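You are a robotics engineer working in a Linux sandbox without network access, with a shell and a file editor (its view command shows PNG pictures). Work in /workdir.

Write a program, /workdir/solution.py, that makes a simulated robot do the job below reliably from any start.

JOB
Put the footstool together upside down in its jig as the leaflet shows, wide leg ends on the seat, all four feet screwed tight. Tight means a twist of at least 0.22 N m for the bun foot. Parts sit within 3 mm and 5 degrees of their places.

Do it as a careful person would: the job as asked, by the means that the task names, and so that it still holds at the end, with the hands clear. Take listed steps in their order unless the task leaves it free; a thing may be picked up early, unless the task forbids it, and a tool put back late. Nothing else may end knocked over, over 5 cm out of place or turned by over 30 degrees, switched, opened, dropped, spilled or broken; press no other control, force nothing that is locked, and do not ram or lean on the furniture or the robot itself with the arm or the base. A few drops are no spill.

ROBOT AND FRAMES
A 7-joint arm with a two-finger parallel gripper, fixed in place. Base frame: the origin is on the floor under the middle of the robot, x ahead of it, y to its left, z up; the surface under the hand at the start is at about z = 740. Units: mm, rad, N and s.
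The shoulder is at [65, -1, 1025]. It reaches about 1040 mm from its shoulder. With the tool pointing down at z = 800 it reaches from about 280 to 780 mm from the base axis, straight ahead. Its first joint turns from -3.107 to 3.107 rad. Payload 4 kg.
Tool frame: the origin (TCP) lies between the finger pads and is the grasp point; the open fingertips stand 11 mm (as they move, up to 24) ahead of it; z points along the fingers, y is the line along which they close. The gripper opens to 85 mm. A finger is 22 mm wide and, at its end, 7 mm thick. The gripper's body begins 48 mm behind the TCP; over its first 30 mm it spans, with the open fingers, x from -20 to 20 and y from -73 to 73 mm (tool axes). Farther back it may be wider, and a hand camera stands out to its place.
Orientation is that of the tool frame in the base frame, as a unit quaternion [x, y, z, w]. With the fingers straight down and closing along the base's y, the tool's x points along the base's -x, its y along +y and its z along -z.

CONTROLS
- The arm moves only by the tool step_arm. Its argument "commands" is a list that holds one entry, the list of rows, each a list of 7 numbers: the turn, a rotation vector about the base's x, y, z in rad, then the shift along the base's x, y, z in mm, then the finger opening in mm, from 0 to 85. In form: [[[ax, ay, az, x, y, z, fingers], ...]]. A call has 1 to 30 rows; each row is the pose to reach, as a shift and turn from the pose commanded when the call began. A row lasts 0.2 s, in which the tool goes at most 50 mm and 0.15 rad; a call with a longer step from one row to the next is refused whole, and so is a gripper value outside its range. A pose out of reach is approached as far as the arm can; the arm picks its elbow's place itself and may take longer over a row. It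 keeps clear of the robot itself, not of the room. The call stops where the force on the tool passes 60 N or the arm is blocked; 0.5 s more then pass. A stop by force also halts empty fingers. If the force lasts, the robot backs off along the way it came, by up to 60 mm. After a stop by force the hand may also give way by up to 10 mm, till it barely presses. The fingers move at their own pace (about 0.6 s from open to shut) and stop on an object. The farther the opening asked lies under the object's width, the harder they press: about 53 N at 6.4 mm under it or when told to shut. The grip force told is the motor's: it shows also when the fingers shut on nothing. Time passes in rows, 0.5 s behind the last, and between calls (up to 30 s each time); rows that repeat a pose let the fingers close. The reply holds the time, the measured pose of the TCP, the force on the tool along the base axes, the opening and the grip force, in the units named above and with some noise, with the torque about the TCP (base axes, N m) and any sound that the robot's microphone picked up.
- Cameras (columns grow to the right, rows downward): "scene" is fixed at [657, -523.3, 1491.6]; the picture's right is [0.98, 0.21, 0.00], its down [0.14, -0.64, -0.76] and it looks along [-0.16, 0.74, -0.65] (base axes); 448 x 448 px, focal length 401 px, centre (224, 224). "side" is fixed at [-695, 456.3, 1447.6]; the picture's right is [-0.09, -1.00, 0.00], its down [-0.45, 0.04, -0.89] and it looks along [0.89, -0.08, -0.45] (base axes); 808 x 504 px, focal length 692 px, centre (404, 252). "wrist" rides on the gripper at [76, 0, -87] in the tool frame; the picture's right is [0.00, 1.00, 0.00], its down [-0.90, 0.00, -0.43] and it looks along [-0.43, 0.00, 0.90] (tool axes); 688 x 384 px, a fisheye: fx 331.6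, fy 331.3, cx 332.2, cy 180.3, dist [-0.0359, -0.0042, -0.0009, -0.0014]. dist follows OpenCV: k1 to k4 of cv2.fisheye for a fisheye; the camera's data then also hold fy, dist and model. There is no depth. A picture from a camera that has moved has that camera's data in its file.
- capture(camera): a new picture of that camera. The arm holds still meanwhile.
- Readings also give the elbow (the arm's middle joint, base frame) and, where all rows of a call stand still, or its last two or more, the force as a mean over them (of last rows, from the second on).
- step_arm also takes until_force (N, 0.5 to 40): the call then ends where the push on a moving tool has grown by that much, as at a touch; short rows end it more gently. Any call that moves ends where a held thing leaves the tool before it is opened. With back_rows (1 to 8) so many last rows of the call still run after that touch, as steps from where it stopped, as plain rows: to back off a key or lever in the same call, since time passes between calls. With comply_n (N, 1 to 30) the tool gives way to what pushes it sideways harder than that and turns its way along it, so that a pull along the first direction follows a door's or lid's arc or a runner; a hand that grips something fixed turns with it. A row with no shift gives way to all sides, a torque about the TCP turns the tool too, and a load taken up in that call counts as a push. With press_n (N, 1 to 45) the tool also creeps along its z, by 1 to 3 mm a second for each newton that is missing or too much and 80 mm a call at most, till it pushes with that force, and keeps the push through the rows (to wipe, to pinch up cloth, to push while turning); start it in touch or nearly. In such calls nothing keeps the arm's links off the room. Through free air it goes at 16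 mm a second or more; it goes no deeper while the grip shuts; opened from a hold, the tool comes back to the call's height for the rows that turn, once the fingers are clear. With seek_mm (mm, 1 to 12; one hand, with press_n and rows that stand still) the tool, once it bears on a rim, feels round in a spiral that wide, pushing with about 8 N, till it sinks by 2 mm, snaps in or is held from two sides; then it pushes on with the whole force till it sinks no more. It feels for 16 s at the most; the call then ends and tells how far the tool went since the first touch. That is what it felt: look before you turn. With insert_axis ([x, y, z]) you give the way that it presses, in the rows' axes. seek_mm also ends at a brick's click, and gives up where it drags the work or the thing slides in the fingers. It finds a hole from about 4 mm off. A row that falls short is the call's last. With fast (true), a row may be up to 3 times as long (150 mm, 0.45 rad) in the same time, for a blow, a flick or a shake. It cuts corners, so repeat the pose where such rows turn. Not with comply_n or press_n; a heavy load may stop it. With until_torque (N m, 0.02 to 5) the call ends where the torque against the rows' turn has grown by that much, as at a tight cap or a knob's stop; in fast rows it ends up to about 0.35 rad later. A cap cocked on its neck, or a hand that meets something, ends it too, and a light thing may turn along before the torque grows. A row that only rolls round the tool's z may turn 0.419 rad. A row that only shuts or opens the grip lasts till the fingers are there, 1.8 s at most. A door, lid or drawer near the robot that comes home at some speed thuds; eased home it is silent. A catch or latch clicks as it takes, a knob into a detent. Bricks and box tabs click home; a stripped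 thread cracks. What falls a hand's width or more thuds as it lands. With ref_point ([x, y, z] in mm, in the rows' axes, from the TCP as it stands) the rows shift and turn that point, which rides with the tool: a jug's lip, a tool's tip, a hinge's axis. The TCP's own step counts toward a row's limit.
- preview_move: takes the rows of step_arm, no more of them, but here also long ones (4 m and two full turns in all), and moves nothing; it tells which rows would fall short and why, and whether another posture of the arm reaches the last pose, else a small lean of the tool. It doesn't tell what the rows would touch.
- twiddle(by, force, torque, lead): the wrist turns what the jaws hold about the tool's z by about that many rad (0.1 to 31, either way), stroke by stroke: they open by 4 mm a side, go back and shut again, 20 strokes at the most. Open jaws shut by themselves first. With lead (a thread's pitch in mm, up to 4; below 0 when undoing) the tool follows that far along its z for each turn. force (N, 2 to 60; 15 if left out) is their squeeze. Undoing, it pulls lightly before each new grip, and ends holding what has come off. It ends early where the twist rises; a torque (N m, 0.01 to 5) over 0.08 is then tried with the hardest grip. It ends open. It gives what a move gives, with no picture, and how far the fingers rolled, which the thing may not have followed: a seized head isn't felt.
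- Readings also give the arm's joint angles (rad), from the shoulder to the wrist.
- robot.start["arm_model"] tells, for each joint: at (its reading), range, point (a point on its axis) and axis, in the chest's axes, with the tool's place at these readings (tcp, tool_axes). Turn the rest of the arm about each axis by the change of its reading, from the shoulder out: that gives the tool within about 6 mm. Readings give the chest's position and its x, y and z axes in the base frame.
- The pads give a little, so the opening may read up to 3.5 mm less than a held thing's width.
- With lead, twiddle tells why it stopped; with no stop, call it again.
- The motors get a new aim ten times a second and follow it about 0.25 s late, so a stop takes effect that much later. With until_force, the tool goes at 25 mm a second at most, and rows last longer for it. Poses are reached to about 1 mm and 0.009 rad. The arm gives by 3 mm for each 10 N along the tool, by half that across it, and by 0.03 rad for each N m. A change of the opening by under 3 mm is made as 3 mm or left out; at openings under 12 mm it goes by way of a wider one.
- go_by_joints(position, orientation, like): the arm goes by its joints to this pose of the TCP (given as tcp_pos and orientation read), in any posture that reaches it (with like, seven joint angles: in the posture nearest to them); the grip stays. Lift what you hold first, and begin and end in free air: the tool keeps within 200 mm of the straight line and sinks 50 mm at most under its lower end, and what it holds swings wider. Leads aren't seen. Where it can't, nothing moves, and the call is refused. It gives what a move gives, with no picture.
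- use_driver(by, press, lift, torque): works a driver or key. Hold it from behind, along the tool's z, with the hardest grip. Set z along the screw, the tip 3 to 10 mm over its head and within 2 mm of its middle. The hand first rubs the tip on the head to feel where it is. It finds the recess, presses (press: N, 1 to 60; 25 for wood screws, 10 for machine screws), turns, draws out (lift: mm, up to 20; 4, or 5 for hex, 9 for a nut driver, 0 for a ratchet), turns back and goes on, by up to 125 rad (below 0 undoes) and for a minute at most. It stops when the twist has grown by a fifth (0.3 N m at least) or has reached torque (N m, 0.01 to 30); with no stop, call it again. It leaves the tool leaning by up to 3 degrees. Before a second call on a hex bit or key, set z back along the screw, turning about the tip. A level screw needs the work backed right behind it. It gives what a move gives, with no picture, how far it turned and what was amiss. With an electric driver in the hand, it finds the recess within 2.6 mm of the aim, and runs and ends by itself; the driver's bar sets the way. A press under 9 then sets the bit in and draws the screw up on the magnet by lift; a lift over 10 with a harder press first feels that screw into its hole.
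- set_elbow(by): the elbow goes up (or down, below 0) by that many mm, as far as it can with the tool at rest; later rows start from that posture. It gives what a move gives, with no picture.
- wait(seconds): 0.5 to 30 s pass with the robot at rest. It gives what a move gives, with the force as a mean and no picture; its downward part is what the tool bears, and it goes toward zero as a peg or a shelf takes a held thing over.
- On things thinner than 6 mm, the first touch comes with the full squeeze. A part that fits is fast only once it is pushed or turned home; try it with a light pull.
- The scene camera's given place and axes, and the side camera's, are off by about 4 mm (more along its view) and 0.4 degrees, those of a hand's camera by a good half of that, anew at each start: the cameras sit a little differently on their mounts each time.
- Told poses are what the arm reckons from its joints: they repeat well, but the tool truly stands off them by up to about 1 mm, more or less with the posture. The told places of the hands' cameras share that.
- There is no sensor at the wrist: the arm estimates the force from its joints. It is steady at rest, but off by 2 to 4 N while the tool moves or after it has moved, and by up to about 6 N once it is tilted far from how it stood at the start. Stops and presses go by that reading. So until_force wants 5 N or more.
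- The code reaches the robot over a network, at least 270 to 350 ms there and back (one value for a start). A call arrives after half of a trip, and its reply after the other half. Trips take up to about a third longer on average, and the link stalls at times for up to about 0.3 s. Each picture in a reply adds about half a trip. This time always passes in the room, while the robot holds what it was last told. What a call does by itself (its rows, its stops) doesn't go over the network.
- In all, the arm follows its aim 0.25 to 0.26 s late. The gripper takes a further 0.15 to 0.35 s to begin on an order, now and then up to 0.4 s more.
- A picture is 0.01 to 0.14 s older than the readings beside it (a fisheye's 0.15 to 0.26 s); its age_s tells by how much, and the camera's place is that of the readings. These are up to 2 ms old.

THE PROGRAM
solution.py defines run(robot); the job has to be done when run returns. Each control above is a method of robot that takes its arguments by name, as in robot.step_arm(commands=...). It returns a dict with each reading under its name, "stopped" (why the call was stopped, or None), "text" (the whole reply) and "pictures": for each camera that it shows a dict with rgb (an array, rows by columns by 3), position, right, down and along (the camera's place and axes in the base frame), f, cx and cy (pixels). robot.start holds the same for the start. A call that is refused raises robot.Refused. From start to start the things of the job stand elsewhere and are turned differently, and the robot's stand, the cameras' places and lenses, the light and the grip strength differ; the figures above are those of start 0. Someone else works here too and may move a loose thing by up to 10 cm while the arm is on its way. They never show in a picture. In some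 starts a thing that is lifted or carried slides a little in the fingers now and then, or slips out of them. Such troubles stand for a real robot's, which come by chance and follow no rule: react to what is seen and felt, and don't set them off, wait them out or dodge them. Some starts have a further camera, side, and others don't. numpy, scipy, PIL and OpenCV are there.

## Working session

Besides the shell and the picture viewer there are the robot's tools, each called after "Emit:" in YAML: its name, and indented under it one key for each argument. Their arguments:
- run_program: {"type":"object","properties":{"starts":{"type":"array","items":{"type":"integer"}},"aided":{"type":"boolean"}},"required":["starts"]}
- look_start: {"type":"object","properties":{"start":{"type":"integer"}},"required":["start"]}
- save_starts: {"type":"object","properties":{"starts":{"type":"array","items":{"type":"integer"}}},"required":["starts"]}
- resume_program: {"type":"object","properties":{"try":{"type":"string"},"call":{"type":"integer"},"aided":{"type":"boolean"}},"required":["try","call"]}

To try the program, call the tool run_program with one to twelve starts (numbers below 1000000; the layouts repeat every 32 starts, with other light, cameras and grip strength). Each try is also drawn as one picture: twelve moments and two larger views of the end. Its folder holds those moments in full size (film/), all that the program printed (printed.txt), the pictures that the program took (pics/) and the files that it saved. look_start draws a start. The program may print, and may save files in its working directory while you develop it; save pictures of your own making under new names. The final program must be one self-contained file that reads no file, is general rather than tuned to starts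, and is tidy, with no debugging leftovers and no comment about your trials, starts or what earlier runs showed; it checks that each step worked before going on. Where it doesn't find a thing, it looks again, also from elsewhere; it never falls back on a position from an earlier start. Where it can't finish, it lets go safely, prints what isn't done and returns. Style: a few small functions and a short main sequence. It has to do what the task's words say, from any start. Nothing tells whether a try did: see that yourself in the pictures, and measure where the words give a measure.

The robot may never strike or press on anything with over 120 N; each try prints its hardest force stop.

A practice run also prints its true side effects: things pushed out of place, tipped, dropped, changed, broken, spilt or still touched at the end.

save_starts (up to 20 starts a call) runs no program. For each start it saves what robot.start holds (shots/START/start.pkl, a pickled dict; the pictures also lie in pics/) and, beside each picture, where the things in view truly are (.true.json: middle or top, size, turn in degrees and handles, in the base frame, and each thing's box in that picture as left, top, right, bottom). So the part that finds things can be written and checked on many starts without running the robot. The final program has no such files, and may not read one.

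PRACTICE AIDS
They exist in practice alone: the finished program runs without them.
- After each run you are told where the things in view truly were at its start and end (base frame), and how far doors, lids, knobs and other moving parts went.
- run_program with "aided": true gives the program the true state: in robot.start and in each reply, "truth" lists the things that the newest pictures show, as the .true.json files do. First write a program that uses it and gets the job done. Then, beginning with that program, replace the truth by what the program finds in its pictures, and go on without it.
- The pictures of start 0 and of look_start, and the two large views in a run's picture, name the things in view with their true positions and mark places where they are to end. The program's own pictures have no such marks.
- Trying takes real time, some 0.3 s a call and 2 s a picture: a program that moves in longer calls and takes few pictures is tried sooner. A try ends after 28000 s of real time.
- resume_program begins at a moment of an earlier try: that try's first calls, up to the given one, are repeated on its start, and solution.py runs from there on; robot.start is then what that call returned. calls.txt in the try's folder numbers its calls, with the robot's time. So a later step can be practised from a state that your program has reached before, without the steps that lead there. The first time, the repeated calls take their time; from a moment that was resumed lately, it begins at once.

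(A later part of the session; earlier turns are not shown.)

```bash
cd /workdir && ls && cat build.sh && wc -l src/*.py && cat src/a_base.py
```

```text
build.sh
geo.py
lib0.py
pics
runs
shots
solution.py
src
src_v1
src_v2pre
src_v3
src_v4
start0
tmp
#!/bin/bash
cd /workdir; cat src/a_base.py src/b_find.py src/c_move.py src/d_bench.py > solution.py
[ "$1" = final ] || cat src/z_debug.py >> solution.py
  297 src/a_base.py
  163 src/b_find.py
  224 src/c_move.py
  575 src/d_bench.py
   60 src/z_debug.py
   38 src/z_drop.py
   12 src/z_wig.py
 1369 total
"""Assembles the footstool upside down in its jig: four legs, two stretchers, four screwed-on feet.

Poses are 4x4 matrices in the base frame (mm). The seat's frame has x away from the robot, y to
its left and z up from the cloth. Parts are found by fitting their outlines to the wrist pictures.
"""
from collections import namedtuple
from contextlib import suppress
from itertools import product

import cv2
import numpy as np
from scipy.spatial.transform import Rotation

UP = np.array([0.0, 0.0, 1.0])
WOOD, DARK, GREEN = range(3)


# ---------------------------------------------------------------- geometry

def frame(place=(0, 0, 0), turn=(0, 0, 0)):
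    """Pose from a place and a rotation vector."""
    pose = np.eye(4)
    pose[:3, :3], pose[:3, 3] = cv2.Rodrigues(np.array(turn, float))[0], place
    return pose


def carry(pose, points):
    return np.asarray(points, float) @ pose[:3, :3].T + pose[:3, 3]


def within(pose, points):
    return (np.asarray(points, float) - pose[:3, 3]) @ pose[:3, :3]


def raised(pose, height):
    return frame(height * UP) @ pose


def turn_between(start, end):
    return Rotation.from_matrix(end[:3, :3] @ start[:3, :3].T).as_rotvec()


def apart(start, end):
    """Distance and angle between two poses."""
    return np.linalg.norm(end[:3, 3] - start[:3, 3]), np.linalg.norm(turn_between(start, end))


def close(start, end, distance, angle=np.inf):
    return all(np.less(apart(start, end), (distance, angle)))


def between(start, end, share):
    pose = frame(turn=share * turn_between(start, end)) @ start
    pose[:3, 3] = start[:3, 3] + share * (end[:3, 3] - start[:3, 3])
    return pose


def unit(vectors):
    return vectors / (np.linalg.norm(vectors, axis=-1, keepdims=True) + 1e-9)


def across(vectors):
    return np.linalg.norm(vectors[..., :2], axis=-1)


def level(angle):
    return np.stack([np.cos(angle), np.sin(angle), 0 * angle], -1)


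def wrap(angle):
    return (angle + np.pi) % (2 * np.pi) - np.pi


def lattice(*axes):
    return np.stack(np.meshgrid(*axes), -1).reshape(-1, len(axes)).astype(float)


def span(low, high, step):
    return np.linspace(low, high, int(np.ceil((high - low) / step)) + 1)


def fourfold(points):
    return np.vstack([carry(frame(turn=k * np.pi / 2 * UP), points) for k in range(4)])


# ---------------------------------------------------------------- shapes of the parts

class Shape:
    """A part's surface (rows of a point and its normal), the marks on it, and a test for its inside."""

    def __init__(self, name, skin, marks, contains):
        self.name, self.skin, self.marks, self.contains = name, skin, marks, contains
        points = np.vstack([skin[:, :3], skin[:, :3] * (1, 0.2, 1)])
        self.bulk = points[np.unique(np.round(points / 7), axis=0, return_index=True)[1]]


def ring(centre, radius, facing, tone, count=16):
    """A flat circle on a face, with the given tone inside (outside for a negative radius)."""
    spokes = level(np.arange(count) * 2 * np.pi / count)
    return np.column_stack([centre + abs(radius) * spokes, np.sign(radius) * spokes,
                            np.tile([0, 0, facing, tone], (count, 1))])


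def turned(name, profile, marks):
    """A part turned about z, from (height, radius) pairs."""
    heights, radii = np.array(profile, float).T
    slopes = np.arctan2(-np.diff(radii), np.diff(heights))
    rows = [(h, r, a) for h, r, before, after
            in zip(heights, radii, [-1.5, *slopes], [*slopes, 1.5])
            for a in np.arange(before, after, 0.22)]
    rows += [(h, np.interp(h, heights, radii), slope)
             for low, high, slope in zip(heights, heights[1:], slopes)
             for h in span(low, high, 3)[1:-1]]
    skin = []
    for k, (h, r, slope) in enumerate(rows):
        spokes = level((np.arange(40) + 0.38 * k) * np.pi / 20)
        skin.append(np.hstack([r * spokes + h * UP, np.cos(slope) * spokes + np.sin(slope) * UP]))

    def contains(points):
        radius = np.interp(points[..., 2], heights + np.linspace(0.3, -0.3, len(heights)), radii, 0, 0)
        return across(points) < radius - 0.4
    return Shape(name, np.vstack(skin), np.vstack(marks), contains)


def bar(name, half, marks):
    """A box along x with the given half sizes."""
    skin = []
    for along, a, b in ((0, 1, 2), (1, 2, 0), (2, 0, 1)):
        stations = span(-half[along], half[along], 3)[1:-1]
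        for station, angle in product(stations, np.arange(0.08, 2 * np.pi, np.pi / 20)):
            row = np.zeros(6)
            row[[3 + a, 3 + b]] = np.cos(angle), np.sin(angle)
            row[:3] = np.sign(row[3:]) * half
            row[along] = station
            skin.append(row)
    return Shape(name, np.array(skin), np.vstack(marks),
                 lambda points: (abs(points) < np.array(half) - 0.3).all(-1))


def cloth_edge(half=106.0, corner=20.0):
    """The line between the seat's dark cloth and its green rim."""
    straight = half - corner
    side = [(half, y, 0, -1, 0, 0) for y in span(-straight, straight, 5)]
    side += [(*(corner * way + [straight, straight, 0]), *-way) for way in level(span(0.2, 1.4, 0.3))]
    edge = fourfold(np.reshape(side, (-1, 3))).reshape(-1, 6)
    return Shape("seat", np.zeros((0, 6)), np.column_stack([edge, np.tile([0, 0, 1, GREEN], (len(edge), 1))]),
                 lambda points: points[..., 2] < -1e9)


LEG = turned("leg", [(-55, 18.3), (-37.5, 18.5), (-32, 13.3), (-27.5, 16.6), (-22.5, 13.3), (-9, 19.4),
                     (-6, 19.7), (-3, 19.3), (26, 11.8), (30, 12.3), (33.5, 15), (38.5, 11.9),
                     (42.5, 14.8), (55, 14.8)],
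             [ring(55 * UP, 4.4, 1, DARK), ring(-55 * UP, 4.4, -1, DARK)])
FOOT = turned("foot", [(-14, 19), (-12, 20.1), (-1, 20.8), (3, 20.8), (7, 19.7), (10.5, 17), (13, 12.5)],
              [ring(14 * UP, -11, 1, WOOD, 32), ring(-14 * UP, 4.4, -1, DARK)])
STRETCHER = bar("stretcher", (125.5, 12.7, 8),
                [ring((x, 0, 8 * side), 4.5, side, DARK) for x in (-109.5, 109.5) for side in (-1, 1)])
SEAT = cloth_edge()

SEAT_HEIGHT, ROD, ROD_TIP = 808.0, 78.0, 140.0
JIG = np.vstack([fourfold(lattice([116], span(-116, 116, 8), [0, -18, -36])),           # the seat's rim
                 fourfold(lattice([129], [-87, -76, -64, -53, 53, 64, 76, 87], [-26, -41])),  # fences
                 fourfold(lattice([ROD], [ROD], span(0, ROD_TIP, 7))),                   # rods
                 lattice([-70, 50], [220, 320], [-41, -49])])                            # pegs


# ---------------------------------------------------------------- pictures

class View:
    """A picture, the pose of its camera, and maps of how wooden, dark and green it is."""

    def __init__(self, picture, mount=np.eye(4), white=1.0):
        self.lens = picture
        u, _, vt = np.linalg.svd(np.array([picture["right"], picture["down"], picture["along"]]).T)
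        self.told = frame(picture["position"])
        self.told[:3, :3] = u @ vt
        self.eye = self.told @ mount
        self.rgb = cv2.GaussianBlur((picture["rgb"] / white).astype(np.float32), (0, 0), 0.7)
        self.hidden = np.zeros(self.rgb.shape[:2], np.float32)
        logs = np.log(self.rgb + 8)
        red, blue, light = logs[..., 0] - logs[..., 1], logs[..., 2] - logs[..., 1], logs.mean(2)
        self.board = np.clip(1.6 - np.hypot(red - 0.2, blue + 0.28) / 0.13, 0, 1)
        self.table = cv2.erode(np.uint8((blue > 0.05) & (blue - red > 0.13) & (light > 3.5)), np.ones((3, 3)))
        self.grey = np.clip(1.5 - np.hypot(red, blue) / 0.12, 0, 1) * (abs(light - 4.05) < 0.85)
        warmth = np.minimum(red + 0.68 * blue, red)
        wood = np.clip(np.minimum(warmth - 0.025, 0.42 - warmth) / 0.07, 0, 1)
        green = np.clip((np.minimum(-red, -blue) - 0.02) / 0.07, 0, 1)
        self.tones = np.dstack([wood, -1.5 * light, green])

    def project(self, points, eye=None):
        lens, p = self.lens, within(self.eye if eye is None else eye, points)
        if lens.get("dist") is None:
            scale = 1 / np.maximum(p[..., 2], 1)
        else:
            radius = np.hypot(p[..., 0], p[..., 1]) + 1e-9
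            angle = np.minimum(np.arctan2(radius, p[..., 2]), 1.5)
            scale = angle * np.polyval([*lens["dist"][::-1], 1], angle * angle) / radius
        focal = [lens["f"], lens.get("fy") or lens["f"]]
        return p[..., :2] * scale[..., None] * focal + [lens["cx"], lens["cy"]]

    def wood(self):
        return np.where(self.hidden > 0, np.float32(np.nan), cv2.blur(self.tones[..., WOOD], (3, 3)))

    def hide(self, points):
        """Leaves out the part of the picture that these points span."""
        hull = cv2.convexHull(self.project(points).round().astype(np.int32))
        cv2.fillConvexPoly(self.hidden, hull, 1)


def sample(image, pixels, border=0):
    """Values of an image at a two-dimensional array of pixel places."""
    return cv2.remap(image, pixels.astype(np.float32), None, cv2.INTER_LINEAR, borderValue=border)


def outline(shape, pose, view):
    """The edges of a part that the camera sees: their points, outward normals and tones."""
    eye = within(pose, view.eye[:3, 3])
    skin, marks = shape.skin, shape.marks
    skin = skin[abs((unit(eye - skin[:, :3]) * skin[:, 3:]).sum(1)) < 0.08]
    steps = np.outer([-1, 1], np.linspace(2, 10.4, 13) ** 2).reshape(-1, 1, 1)
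    skin = skin[~shape.contains(skin[:, :3] + steps * unit(eye - skin[:, :3])).any(0)]
    cells = np.floor(view.project(carry(pose, skin[:, :3])) * np.linalg.norm(eye) / view.lens["f"] / 3)
    skin = skin[np.unique(cells @ (1, 1e4), return_index=True)[1]]
    marks = marks[(unit(eye - marks[:, :3]) * marks[:, 6:9]).sum(1) > 0.3]
    edges = np.vstack([skin, marks[:, :6]])
    return edges[:, :3], edges[:, 3:], np.r_[np.full(len(skin), WOOD), marks[:, 9]].astype(int)


def nearest_edges(view, pixels, normals, tones, reach):
    """For each outline pixel, the distance along its normal to a fitting edge, and its strength."""
    steps = np.arange(-reach - 3, reach + 3.1, 0.5)
    lines = pixels[:, None] + steps[:, None] * normals[:, None]
    rgb, rows = sample(view.rgb, lines), np.arange(len(pixels))
    tone = cv2.blur(sample(view.tones, lines)[rows, :, tones], (3, 1))
    change = np.linalg.norm(rgb[:, 7:-3] - rgb[:, 3:-7], axis=2)[:, 1:-1]
    change /= cv2.blur(rgb.mean(2), (13, 1))[:, 6:-6] + 15
    contrast = np.clip(tone[:, 1:-11] - tone[:, 11:-1], 0, 0.6) / 0.6
    merit = np.sqrt(change) * contrast * np.exp(-0.5 * (steps[6:-6] / reach) ** 2)
    best = merit.argmax(1)
    near = abs(np.arange(change.shape[1]) - best[:, None]) <= 3
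    weights = near * (change / (change * near + 1e-6).max(1, keepdims=True)) ** 4 + 1e-9
    distance = (weights * steps[6:-6]).sum(1) / weights.sum(1)
    return distance, contrast[rows, best] * np.clip(change[rows, best] / 0.12, 0, 1)


def rarity(outward):
    """Weights that let the few edge points of one direction count beside the many of another."""
    weights = (outward @ outward.T > 0.9).sum(1) ** -0.5
    return weights / weights.sum()


def match(shape, pose, view, eye, reach):
    """Pairs the outline's visible points with edges: (points, normals, offsets, strengths, weights)."""
    points, outward, tones = outline(shape, pose, view)
    pixels = view.project(carry(pose, points), eye)
    normals = unit(view.project(carry(pose, points + 0.2 * outward), eye) - pixels)
    seen = sample(view.hidden, (pixels + 2 * normals)[None], 1)[0] < 0.1 if len(points) else np.zeros(0, bool)
    if not seen.any():
        return points[seen], normals[seen], *np.zeros((3, 0))
    distance, strength = nearest_edges(view, pixels[seen], normals[seen], tones[seen], reach)
    return points[seen], normals[seen], (pixels * normals).sum(1)[seen] + distance, strength, rarity(outward)[seen]


def fit(shape, guess, views, slack, sweeps=(6, 4, 2, 1, 0.5)):
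    """Moves a part's pose till its outline lies on the pictures' edges.

    slack gives the expected error of the guess: shift and turn in the part's own axes, and
    optionally of the camera on its mount. Returns the pose, the share of the outline that
    matches, and the camera's correction.
    """
    slack = np.r_[slack, np.zeros(12 - len(slack))]
    free, x = np.flatnonzero(slack), np.zeros(12)

    def poses(values):
        return guess @ frame(values[:3], values[3:6]), frame(values[6:9], values[9:])

    def misses(values, matches):
        pose, mount = poses(values)
        return np.concatenate([(view.project(carry(pose, points), view.eye @ mount) * normals).sum(1) - offsets
                               for view, (points, normals, offsets, *_) in zip(views, matches)])

    pixels_per_mm = views[0].lens["f"] / np.linalg.norm(views[0].eye[:3, 3] - guess[:3, 3])
    for reach in np.ceil(np.array(sweeps) * pixels_per_mm + 1):
        pose, mount = poses(x)
        matches = [match(shape, pose, view, view.eye @ mount, reach) for view in views]
        strength, miss = np.concatenate([m[3] for m in matches]), misses(x, matches)
        if len(miss) < 12:
            return guess, 0, mount
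        slopes = np.array([misses(x + 1e-3 * slack * np.eye(12)[k], matches) - miss for k in free]).T / 1e-3
        step = np.zeros(len(free))
        for scale in (reach, reach / 2, reach / 3, reach / 4):
            weighted = slopes.T * strength / (1 + ((miss + slopes @ step) / scale) ** 2) ** 2
            step = -np.linalg.solve(weighted @ slopes + np.eye(len(free)), weighted @ miss + x[free] / slack[free])
        x[free] += step * slack[free]
    weights = np.concatenate([m[4] for m in matches]) / len(views)
    matched = strength * (abs(misses(x, matches)) < 0.7 + 0.4 * pixels_per_mm)
    return poses(x)[0], weights @ matched / max(weights.sum(), 0.4), poses(x)[1]
```

```bash
cd /workdir && cat src/b_find.py
```

```text
# ---------------------------------------------------------------- finding things

Part = namedtuple("Part", "shape pose quality notch")
LOOSE = (6, 6, 6, 0.25, 0.25, 0.25)
# Tilts at which parts rest by themselves or against something, each with the number of headings to try.
RESTS = {LEG: [(0, 1), (np.pi, 1), (1.63, 20)], STRETCHER: [(0, 36)],
         FOOT: [(0, 1), (np.pi, 1), (0.35, 6), (0.75, 10), (1.57, 10)]}
LEANS = {LEG: [(0.4, 8), (0.8, 14), (1.2, 18), (2.0, 18), (2.35, 14), (2.75, 8)],
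         STRETCHER: [(0.25, 72), (0.55, 60), (0.85, 48)], FOOT: [(2.1, 10), (2.6, 8)]}


def surface(seat, points):
    """Height of the seat, the jig's board or the table under these points."""
    x, y = np.moveaxis(within(seat, points)[..., :2], -1, 0)
    on_seat = np.maximum(abs(x), abs(y)) < 116
    on_board = (abs(x + 30) < 181) & (abs(y) < 441)
    return seat[2, 3] - np.where(on_seat, 0, np.where(on_board, 56, 68))


def rough_seat(view, height):
    """The seat's pose to a few cm: a green rim round grey cloth, with the board beside it. None if unseen."""
    x, y = np.meshgrid(np.arange(-300, 1300, 4.0), np.arange(-1000, 1000, 4.0))
    pixels = view.project(np.dstack([x, y, 0 * x + height]))
    green, grey = sample(view.tones, pixels)[..., GREEN], sample(view.grey, pixels)
    cells, best = lattice(np.arange(-144, 145, 4), np.arange(-144, 145, 4), [0]), (0.2, None)
    for yaw in np.radians(np.arange(0, 90, 3)):
        beyond = np.maximum(abs(within(frame(turn=yaw * UP), cells)[:, :2]) - 85, 0)
        out = np.linalg.norm(beyond, axis=1).reshape(73, 73)
        rim, inside, cloth = (cv2.filter2D(image, -1, area / area.sum()) for image, area in (
            (green, abs(out - 26) < 5), (green, abs(out - 8) < 7), (grey, out < 15)))
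        score = np.maximum(rim - inside, 0) * cloth
        k = score.argmax()
        if score.flat[k] > best[0]:
            best = score.flat[k], frame((x.flat[k], y.flat[k], height), yaw * UP)
    if best[1] is None:
        return None
    board = lattice(span(-200, 140, 10), span(-430, 430, 10), [-56])
    poses = [best[1] @ frame(turn=k * np.pi / 2 * UP) for k in range(4)]
    return max((pose for pose in poses if pose[:2, 0] @ pose[:2, 3] >= 0),
               key=lambda pose: sample(view.board, view.project(carry(pose, board))[None]).mean())


def attitudes(shape, leaning):
    """The ways a part can rest, as poses over a point of the surface; with leaning, also against something."""
    poses = []
    for tilt, count in RESTS[shape] + LEANS[shape] * leaning:
        pose = frame(turn=(0, tilt, 0))
        pose[2, 3] = -carry(pose, shape.skin[:, :3])[:, 2].min()
        circle = np.pi if shape is STRETCHER and not tilt else 2 * np.pi
        poses += [frame(turn=k * circle / count * UP) @ pose for k in range(count)]
    return poses


def likely_poses(shape, view, seat, spots, leaning):
    """Resting poses over these spots whose outline has wood inside and none outside."""
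    wood = view.wood()
    spots = np.column_stack([spots[:, :2], surface(seat, spots)])
    probes = level(np.arange(4) * np.pi / 2)[:, None] * (16 if shape is FOOT else 9)
    found, wooden = [], {}
    for rest in attitudes(shape, leaning):
        height = rest[2, 3]
        if height not in wooden:
            wooden[height] = spots[(sample(wood, view.project(spots + probes + height * UP)) > 0.3).sum(0) >= 2]
        cells = np.floor(wooden[height][:, :2] / 70) @ (1, 1000)
        for cell in np.unique(cells):
            places = wooden[height][cells == cell]
            points, outward, tones = outline(shape, frame(places.mean(0)) @ rest, view)
            weights = np.cumsum(rarity(outward) * (tones == WOOD))
            chosen = np.searchsorted(weights, np.arange(0.5, 36) / 36 * weights[-1])
            inner, outer = (sample(wood, view.project(places[:, None] + carry(
                rest, points[chosen] + side * outward[chosen])), np.nan) for side in (-3.5, 3.5))
            score = np.nan_to_num(inner - outer, nan=0.15).mean(1)
            found += [(score[k], frame(places[k]) @ rest) for k in np.argsort(-score)[:4] if score[k] > 0.3]
    kept = []
    for score, pose in sorted(found, key=lambda item: -item[0]):
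        near = [(best, other) for best, other in kept if np.linalg.norm(other[:3, 3] - pose[:3, 3]) < 25]
        alike = [other for _, other in near if abs(other[2, 2] - pose[2, 2]) < 0.02]
        if all(score > best - 0.25 for best, _ in near) and len(alike) < 2 and all(
                abs(other[:3, :3] - pose[:3, :3]).max() > 0.05 for other in alike):
            kept.append((score, pose))
    return [pose for _, pose in kept[:40]]


def likeness(shape, pose, view):
    """From 0 to 1: is the outline filled with wood, and is a foot's felt grey?"""
    eye = within(pose, view.eye[:3, 3])
    front = shape.skin[(unit(eye - shape.skin[:, :3]) * shape.skin[:, 3:]).sum(1) > 0.4]
    wood = sample(view.wood(), view.project(carry(pose, front[:, :3] - 1.5 * front[:, 3:]))[None], np.nan)
    score = np.nansum(wood) / max(np.isfinite(wood).sum(), 0.5 * wood.size)
    if shape is FOOT:
        felt = view.project(carry(pose, 6 * level(np.arange(8) * np.pi / 4) + 14 * UP))[None]
        red, green, blue = np.log(np.median(sample(view.rgb, felt)[0], 0) + 8)
        shown = unit(eye - 14 * UP)[2] > 0.25 and sample(view.hidden, felt, 1).mean() < 0.5
        score *= np.clip(1.6 - np.hypot(red - green - 0.03, blue - green + 0.06) / 0.09, 0, 1) if shown else 0.8
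    return score


def notch_shown(pose, view):
    """Has a stretcher's upper face a step in brightness near its middle? None if the picture can't tell."""
    x, y = np.meshgrid(span(-20, 20, 1), span(-7, 7, 2))
    pixels = view.project(carry(pose, np.dstack([x, y, 0 * x + 8])))
    if sample(view.hidden, pixels, 1).any() or not close(pose, view.eye, 300):
        return None
    light = np.log(sample(view.rgb, pixels).mean((0, 2)) + 8)
    return bool(abs(light[4:] - light[:-4]).max() > 0.36)


def squared(shape, pose):
    """The pose with a slight tilt taken out, and for a round part with its y axis level."""
    along, side, axis, place = pose[:3].T
    if shape is STRETCHER:
        along = along * (1, 1, abs(along[2]) > 0.07)
        axis = np.cross(along, side * (1, 1, abs(side[2]) > 0.35))
        side = np.cross(axis, along)
    elif abs(axis[2]) > np.cos(0.1):
        axis, side = np.sign(axis[2]) * UP, np.cross(UP, place - SHOULDER)
    else:
        side = np.cross(UP, axis)
    pose = frame(place)
    pose[:3, :3] = unit(np.array([np.cross(side, axis), side, axis])).T
    return pose


def rested(shape, pose, view, seat):
    """The pose, slid along the line of sight till the part rests on a surface, and how likely that is."""
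    skin, sight = carry(pose, shape.skin[:, :3]), pose[:3, 3] - view.eye[:3, 3]
    under = surface(seat, skin + 5 * level(np.arange(4) * np.pi / 2)[:, None])
    drop = min((skin[:, 2] - under).min(1), key=abs)
    borne = skin[:, 2].min() < seat[2, 3] - 30 or abs(within(seat, pose[:3, 3])[:2]).max() < 108
    likely = np.clip(1.7 - abs(drop) / (8 + np.linalg.norm(sight) / 50), 0, 1) * borne
    return frame(-drop * sight / sight[2] * (abs(drop) < 9)) @ pose, likely


def refit(shape, guess, view, seat):
    """The loose part that lies about at this pose."""
    pose, quality, _ = fit(shape, guess, [view], LOOSE)
    resting, likely = rested(shape, squared(shape, pose), view, seat)
    quality *= likely * likeness(shape, pose, view) if quality > 0.3 else 0
    return Part(shape, resting, quality, shape is STRETCHER and notch_shown(pose, view))


def find_parts(view, seat, centre, radius, known, missing=None):
    """All loose parts that a picture shows within a radius of a place.

    Known parts are tried where they were, and the missing kind also where it might lean on something.
    """
    spots = lattice(span(-245, 400, 5), span(-505, 600, 5), [-56])
    spots = carry(seat, spots[(spots[:, 0] < (245 if missing else 200)) | (abs(spots[:, 1] + 10) > 210)])
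    spots = spots[(unit(view.eye[:3, 3] - spots)[:, 2] > 0.6) & (across(spots - centre) < radius)]
    parts, taken = [], np.zeros_like(view.hidden)
    fits = [refit(shape, pose, view, seat) for shape in (LEG, STRETCHER, FOOT) if len(spots)
            for pose in likely_poses(shape, view, seat, spots, shape is missing)]
    fits += [refit(part.shape, part.pose, view, seat) for part in known]
    for part in sorted(fits, key=lambda part: (0.35 - part.quality) * np.ptp(part.shape.skin[:, :3]) ** 0.45):
        area = np.zeros_like(taken)
        pixels = view.project(carry(part.pose, part.shape.bulk)).round().astype(np.int32)
        cv2.fillConvexPoly(area, cv2.convexHull(pixels), 1)
        if part.quality > 0.55 and (area * taken).sum() < 0.4 * area.sum():
            parts.append(part)
            taken = np.maximum(taken, area)
    return parts
```

```bash
cd /workdir && cat src/c_move.py
```

```text
# ---------------------------------------------------------------- the hand and its reach

SHOULDER = np.array([60.0, 0.0, 1025.0])
UPPER_ARM, FOREARM, HAND = 421.0, 314.0, 309.5
DOWNWARD = frame(turn=(np.pi, 0, 0))
CAMERA = frame((75.8, 0, -86.6), (0, -0.4445, 0)) @ frame(turn=np.pi / 2 * UP)


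def hand_boxes(opening):
    """Low and high corners of boxes round the fingers, gripper, camera and wrist, in tool axes."""
    half, tip = opening / 2, 24 - 13 * (opening / 85) ** 2.5
    finger = np.array([((-11, half, tip - 14), (11, half + 8, tip)),
                       ((-11, half, tip - 40), (11, half + 13, tip - 14)),
                       ((-14, half, tip - 60), (14, half + 27, tip - 40)),
                       ((-19, half / 2, -85), (19, 52 + half / 2, tip - 60))])
    body = [((-36, -42, -150), (36, 42, -72)), ((-20, -30, -72), (20, 30, -48)),
            ((40, -22, -125), (100, 22, -72)), ((40, -45, -185), (80, 45, -145)),
            ((-47, -47, -310), (47, 47, -150))]
    return np.sort(np.vstack([finger, finger * (1, -1, 1), body]), axis=1)


def box_round(points):
    return np.array([[points.min(0), points.max(0)]])


def box_points(boxes):
    """Corners and middles of boxes, one array of points for each box."""
    return boxes[:, :1] + lattice(*[(0, 0.5, 1)] * 3) * np.diff(boxes, axis=1)


def gap(tool, boxes, points):
    """Least distance between boxes that ride with the tool and fixed points."""
    local = within(tool, points)
    local = local[((local > boxes.min((0, 1)) - 40) & (local < boxes.max((0, 1)) + 40)).all(1), None]
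    outside = np.maximum(np.maximum(boxes[:, 0] - local, local - boxes[:, 1]), 0)
    return np.sqrt((outside ** 2).sum(2).min(initial=1600))


def headroom(tool, boxes, seat):
    """Least height of boxes that ride with the tool over what lies under them."""
    points = carry(tool, box_points(boxes))
    return (points[..., 2] - surface(seat, points)).min()


def heading(place):
    return np.arctan2(place[..., 1] - SHOULDER[1], place[..., 0] - SHOULDER[0])


def how_far(place):
    return across(place - SHOULDER)


def lean(tool):
    return np.arccos(np.clip(-tool[..., 2, 2], -1, 1))


def roll(tool):
    """How far the hand is turned about the upright from having its camera on the far side."""
    return wrap(np.arctan2(tool[..., 0, 1], -tool[..., 1, 1]) - heading(tool[..., :3, 3]))


def too_far(tool, margin=0):
    """Would the arm, with its elbow up, be overstretched or its wrist bent too much?"""
    wrist = tool[..., :3, 3] - HAND * tool[..., :3, 2] - SHOULDER
    length = np.linalg.norm(wrist, axis=-1)
    slope = np.arcsin(wrist[..., 2] / length) - np.arccos(np.clip(
        (length ** 2 + FOREARM ** 2 - UPPER_ARM ** 2) / (2 * length * FOREARM), -1, 1))
    forearm = unit(unit(wrist * (1, 1, 0)) + np.tan(np.maximum(slope, -1.5))[..., None] * UP)
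    bend = np.arccos((forearm * tool[..., :3, 2]).sum(-1))
    return (length > UPPER_ARM + FOREARM - 6 - margin) | (bend > 2.02 - margin / 100)


def reaches(tool, margin=4):
    wrist = tool[..., :3, 3] - HAND * tool[..., :3, 2]
    cramped = (how_far(wrist) < 225 + margin) | (np.linalg.norm(wrist - SHOULDER, axis=-1) < 265 + margin)
    return ~too_far(tool, margin) & ~cramped & (abs(roll(tool)) < 2.7)


def to_polar(tool):
    """Radius, heading and height of the tool, its roll, and its lean about the outward and the left axis."""
    angle = heading(tool[:3, 3])
    local = frame(turn=-angle * UP) @ tool
    swing = unit(np.cross(-UP, local[:3, 2])) * lean(tool)
    ahead = within(frame(turn=swing), local[:3, 0])
    return np.array([how_far(tool[:3, 3]), angle, tool[2, 3], np.arctan2(ahead[1], ahead[0]), *swing[:2]])


def from_polar(distance, angle, height, spin=0, sideways=0, inward=0):
    place = SHOULDER * (1, 1, 0) + distance * level(angle) + height * UP
    return frame(place, angle * UP) @ frame(turn=(sideways, inward, 0)) @ frame(turn=spin * UP) @ DOWNWARD


def drawn_in(tool):
    """The pose, moved towards the robot till the arm reaches it."""
    step = frame(-2 * level(heading(tool[:3, 3])))
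    while too_far(tool) and how_far(tool[:3, 3]) > 300:
        tool = step @ tool
    return tool


def straight(start, end, step):
    count = int(max(np.divide(apart(start, end), (step, 0.14)))) + 1
    return [between(start, end, k / count) for k in range(1, count + 1)]


def arc(start, end, step=47.0):
    """Poses on a way that swings round the robot, a row's length apart."""
    first, last = to_polar(start), to_polar(end)
    count = 1
    while True:
        way = [drawn_in(from_polar(*(first + (last - first) * k / count))) for k in range(1, count + 1)]
        longest = max(max(np.divide(apart(a, b), (step, 0.14))) for a, b in zip([start] + way, way))
        if longest <= 1 or count > 150:
            return way
        count = max(count + 1, int(count * longest))


def viewpoint(target, distance, spin=0.0):
    """A pose from which the camera looks down on a place."""
    sight = CAMERA[:3, 3] + distance * np.array([-np.sin(0.3), 0, np.cos(0.3)])
    for outward in np.arange(0.15, 1.2, 0.05):
        tool = from_polar(0, heading(target), 0, spin, 0, -outward)
        tool[:3, 3] = target - tool[:3, :3] @ sight
        if not too_far(tool, 8):
            break
    return frame(max(0, 240 + HAND * np.sin(outward) - how_far(tool[:3, 3])) * level(heading(target))) @ tool


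# ---------------------------------------------------------------- moving

Held = namedtuple("Held", "shape grip width")


class Upset(Exception):
    """A move went wrong: the hand met something, fell short or lost its part."""


class Arm:
    """Moves the hand; aim is the pose last commanded, and pose the one last read."""

    def __init__(self, robot):
        self.robot, self.opening, self.held, self.bias = robot, 85.0, None, np.zeros(3)
        self.note(robot.start)

    def note(self, reply, aim=None):
        self.reply, self.width, self.stopped = reply, reply["gripper_width"], reply["stopped"] or ""
        self.pose = frame(reply["tcp_pos"] + self.bias, Rotation.from_quat(reply["orientation"]).as_rotvec())
        self.aim = self.pose if aim is None or self.stopped else aim
        if self.held and (self.width < self.held.width - 8 or "left the tool" in self.stopped):
            self.held = None
            raise Upset("the part slipped out")

    def still_at(self, tool):
        """Compares the last reading with a picture's pose, and learns the small offset between the two."""
        drift, self.pose = (tool - self.pose)[:3, 3], tool
        still = np.linalg.norm(drift) < 1.6
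        self.bias = self.bias + 0.2 * drift * still
        return still

    def send(self, way, **options):
        rows = [[*turn_between(self.aim, pose), *(pose - self.aim)[:3, 3], self.opening] for pose in way]
        self.note(self.robot.step_arm(commands=[np.array(rows).tolist()], **options), way[-1])
        if self.stopped and not options:
            raise Upset(self.stopped)

    def settle(self):
        """Lets the arm swing out, and makes up for what it then lacks."""
        goal = self.aim
        for _ in range(5):
            if close(goal, self.pose, 1.8, 0.04) or not close(goal, self.pose, 30, 0.14):
                break
            before = self.pose
            self.send([goal])
            if close(before, self.pose, 0.8):
                self.aim = self.pose
        arrived = close(goal, self.pose, 6, 0.1)
        self.aim = between(self.aim, self.pose, 0.3 if arrived else 1)
        if not arrived:
            raise Upset("the arm fell short")

    def follow(self, way):
        for first in range(0, len(way), 30):
            self.send(way[first:first + 30])
            self.settle()

    def line(self, goal):
        self.follow(straight(self.aim, goal, 47))

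    def feel(self, goal):
        """Goes gently to a pose, or till something is in the way; returns how far it stayed short."""
        short = np.inf
        for _ in range(6):
            self.send(straight(self.aim, goal, 5)[:30], until_force=7)
            before, short = short, apart(self.pose, goal)[0]
            if not self.stopped or short > before - 1.5 or short < 1:
                break
        return short

    def seek(self):
        """Feels round for the hole, pressing down lightly."""
        self.send([self.aim] * 2, press_n=8, seek_mm=4, insert_axis=[0, 0, -1])
        self.aim = self.pose

    def fingers(self, opening):
        self.opening = opening
        self.send([self.aim])

    def let_go(self):
        held, self.held = self.held, None
        self.fingers(held.width + 20 if held else 60)

    def spin(self, wrist, place, openings, **options):
        """Rolls the wrist to an angle, with one opening on the way and one at the end; returns the roll asked."""
        angle, shift = self.reply["joint angles"][6] - wrist, place - self.aim[:3, 3]
        rows = [[*(share * angle * self.aim[:3, 2]), *(share * shift), openings[0]]
                for share in span(0, 1, 0.4 / max(abs(angle), 0.4))]
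        self.opening = openings[1]
        rows.append(rows[-1][:6] + [self.opening])
        reply = self.robot.step_arm(commands=[np.array(rows).tolist()], **options)
        self.note(reply, frame(shift) @ self.aim @ frame(turn=angle * UP))
        self.aim = between(self.aim, self.pose, 0.3 if close(self.aim, self.pose, 4, 0.1) else 1)
        return angle
```

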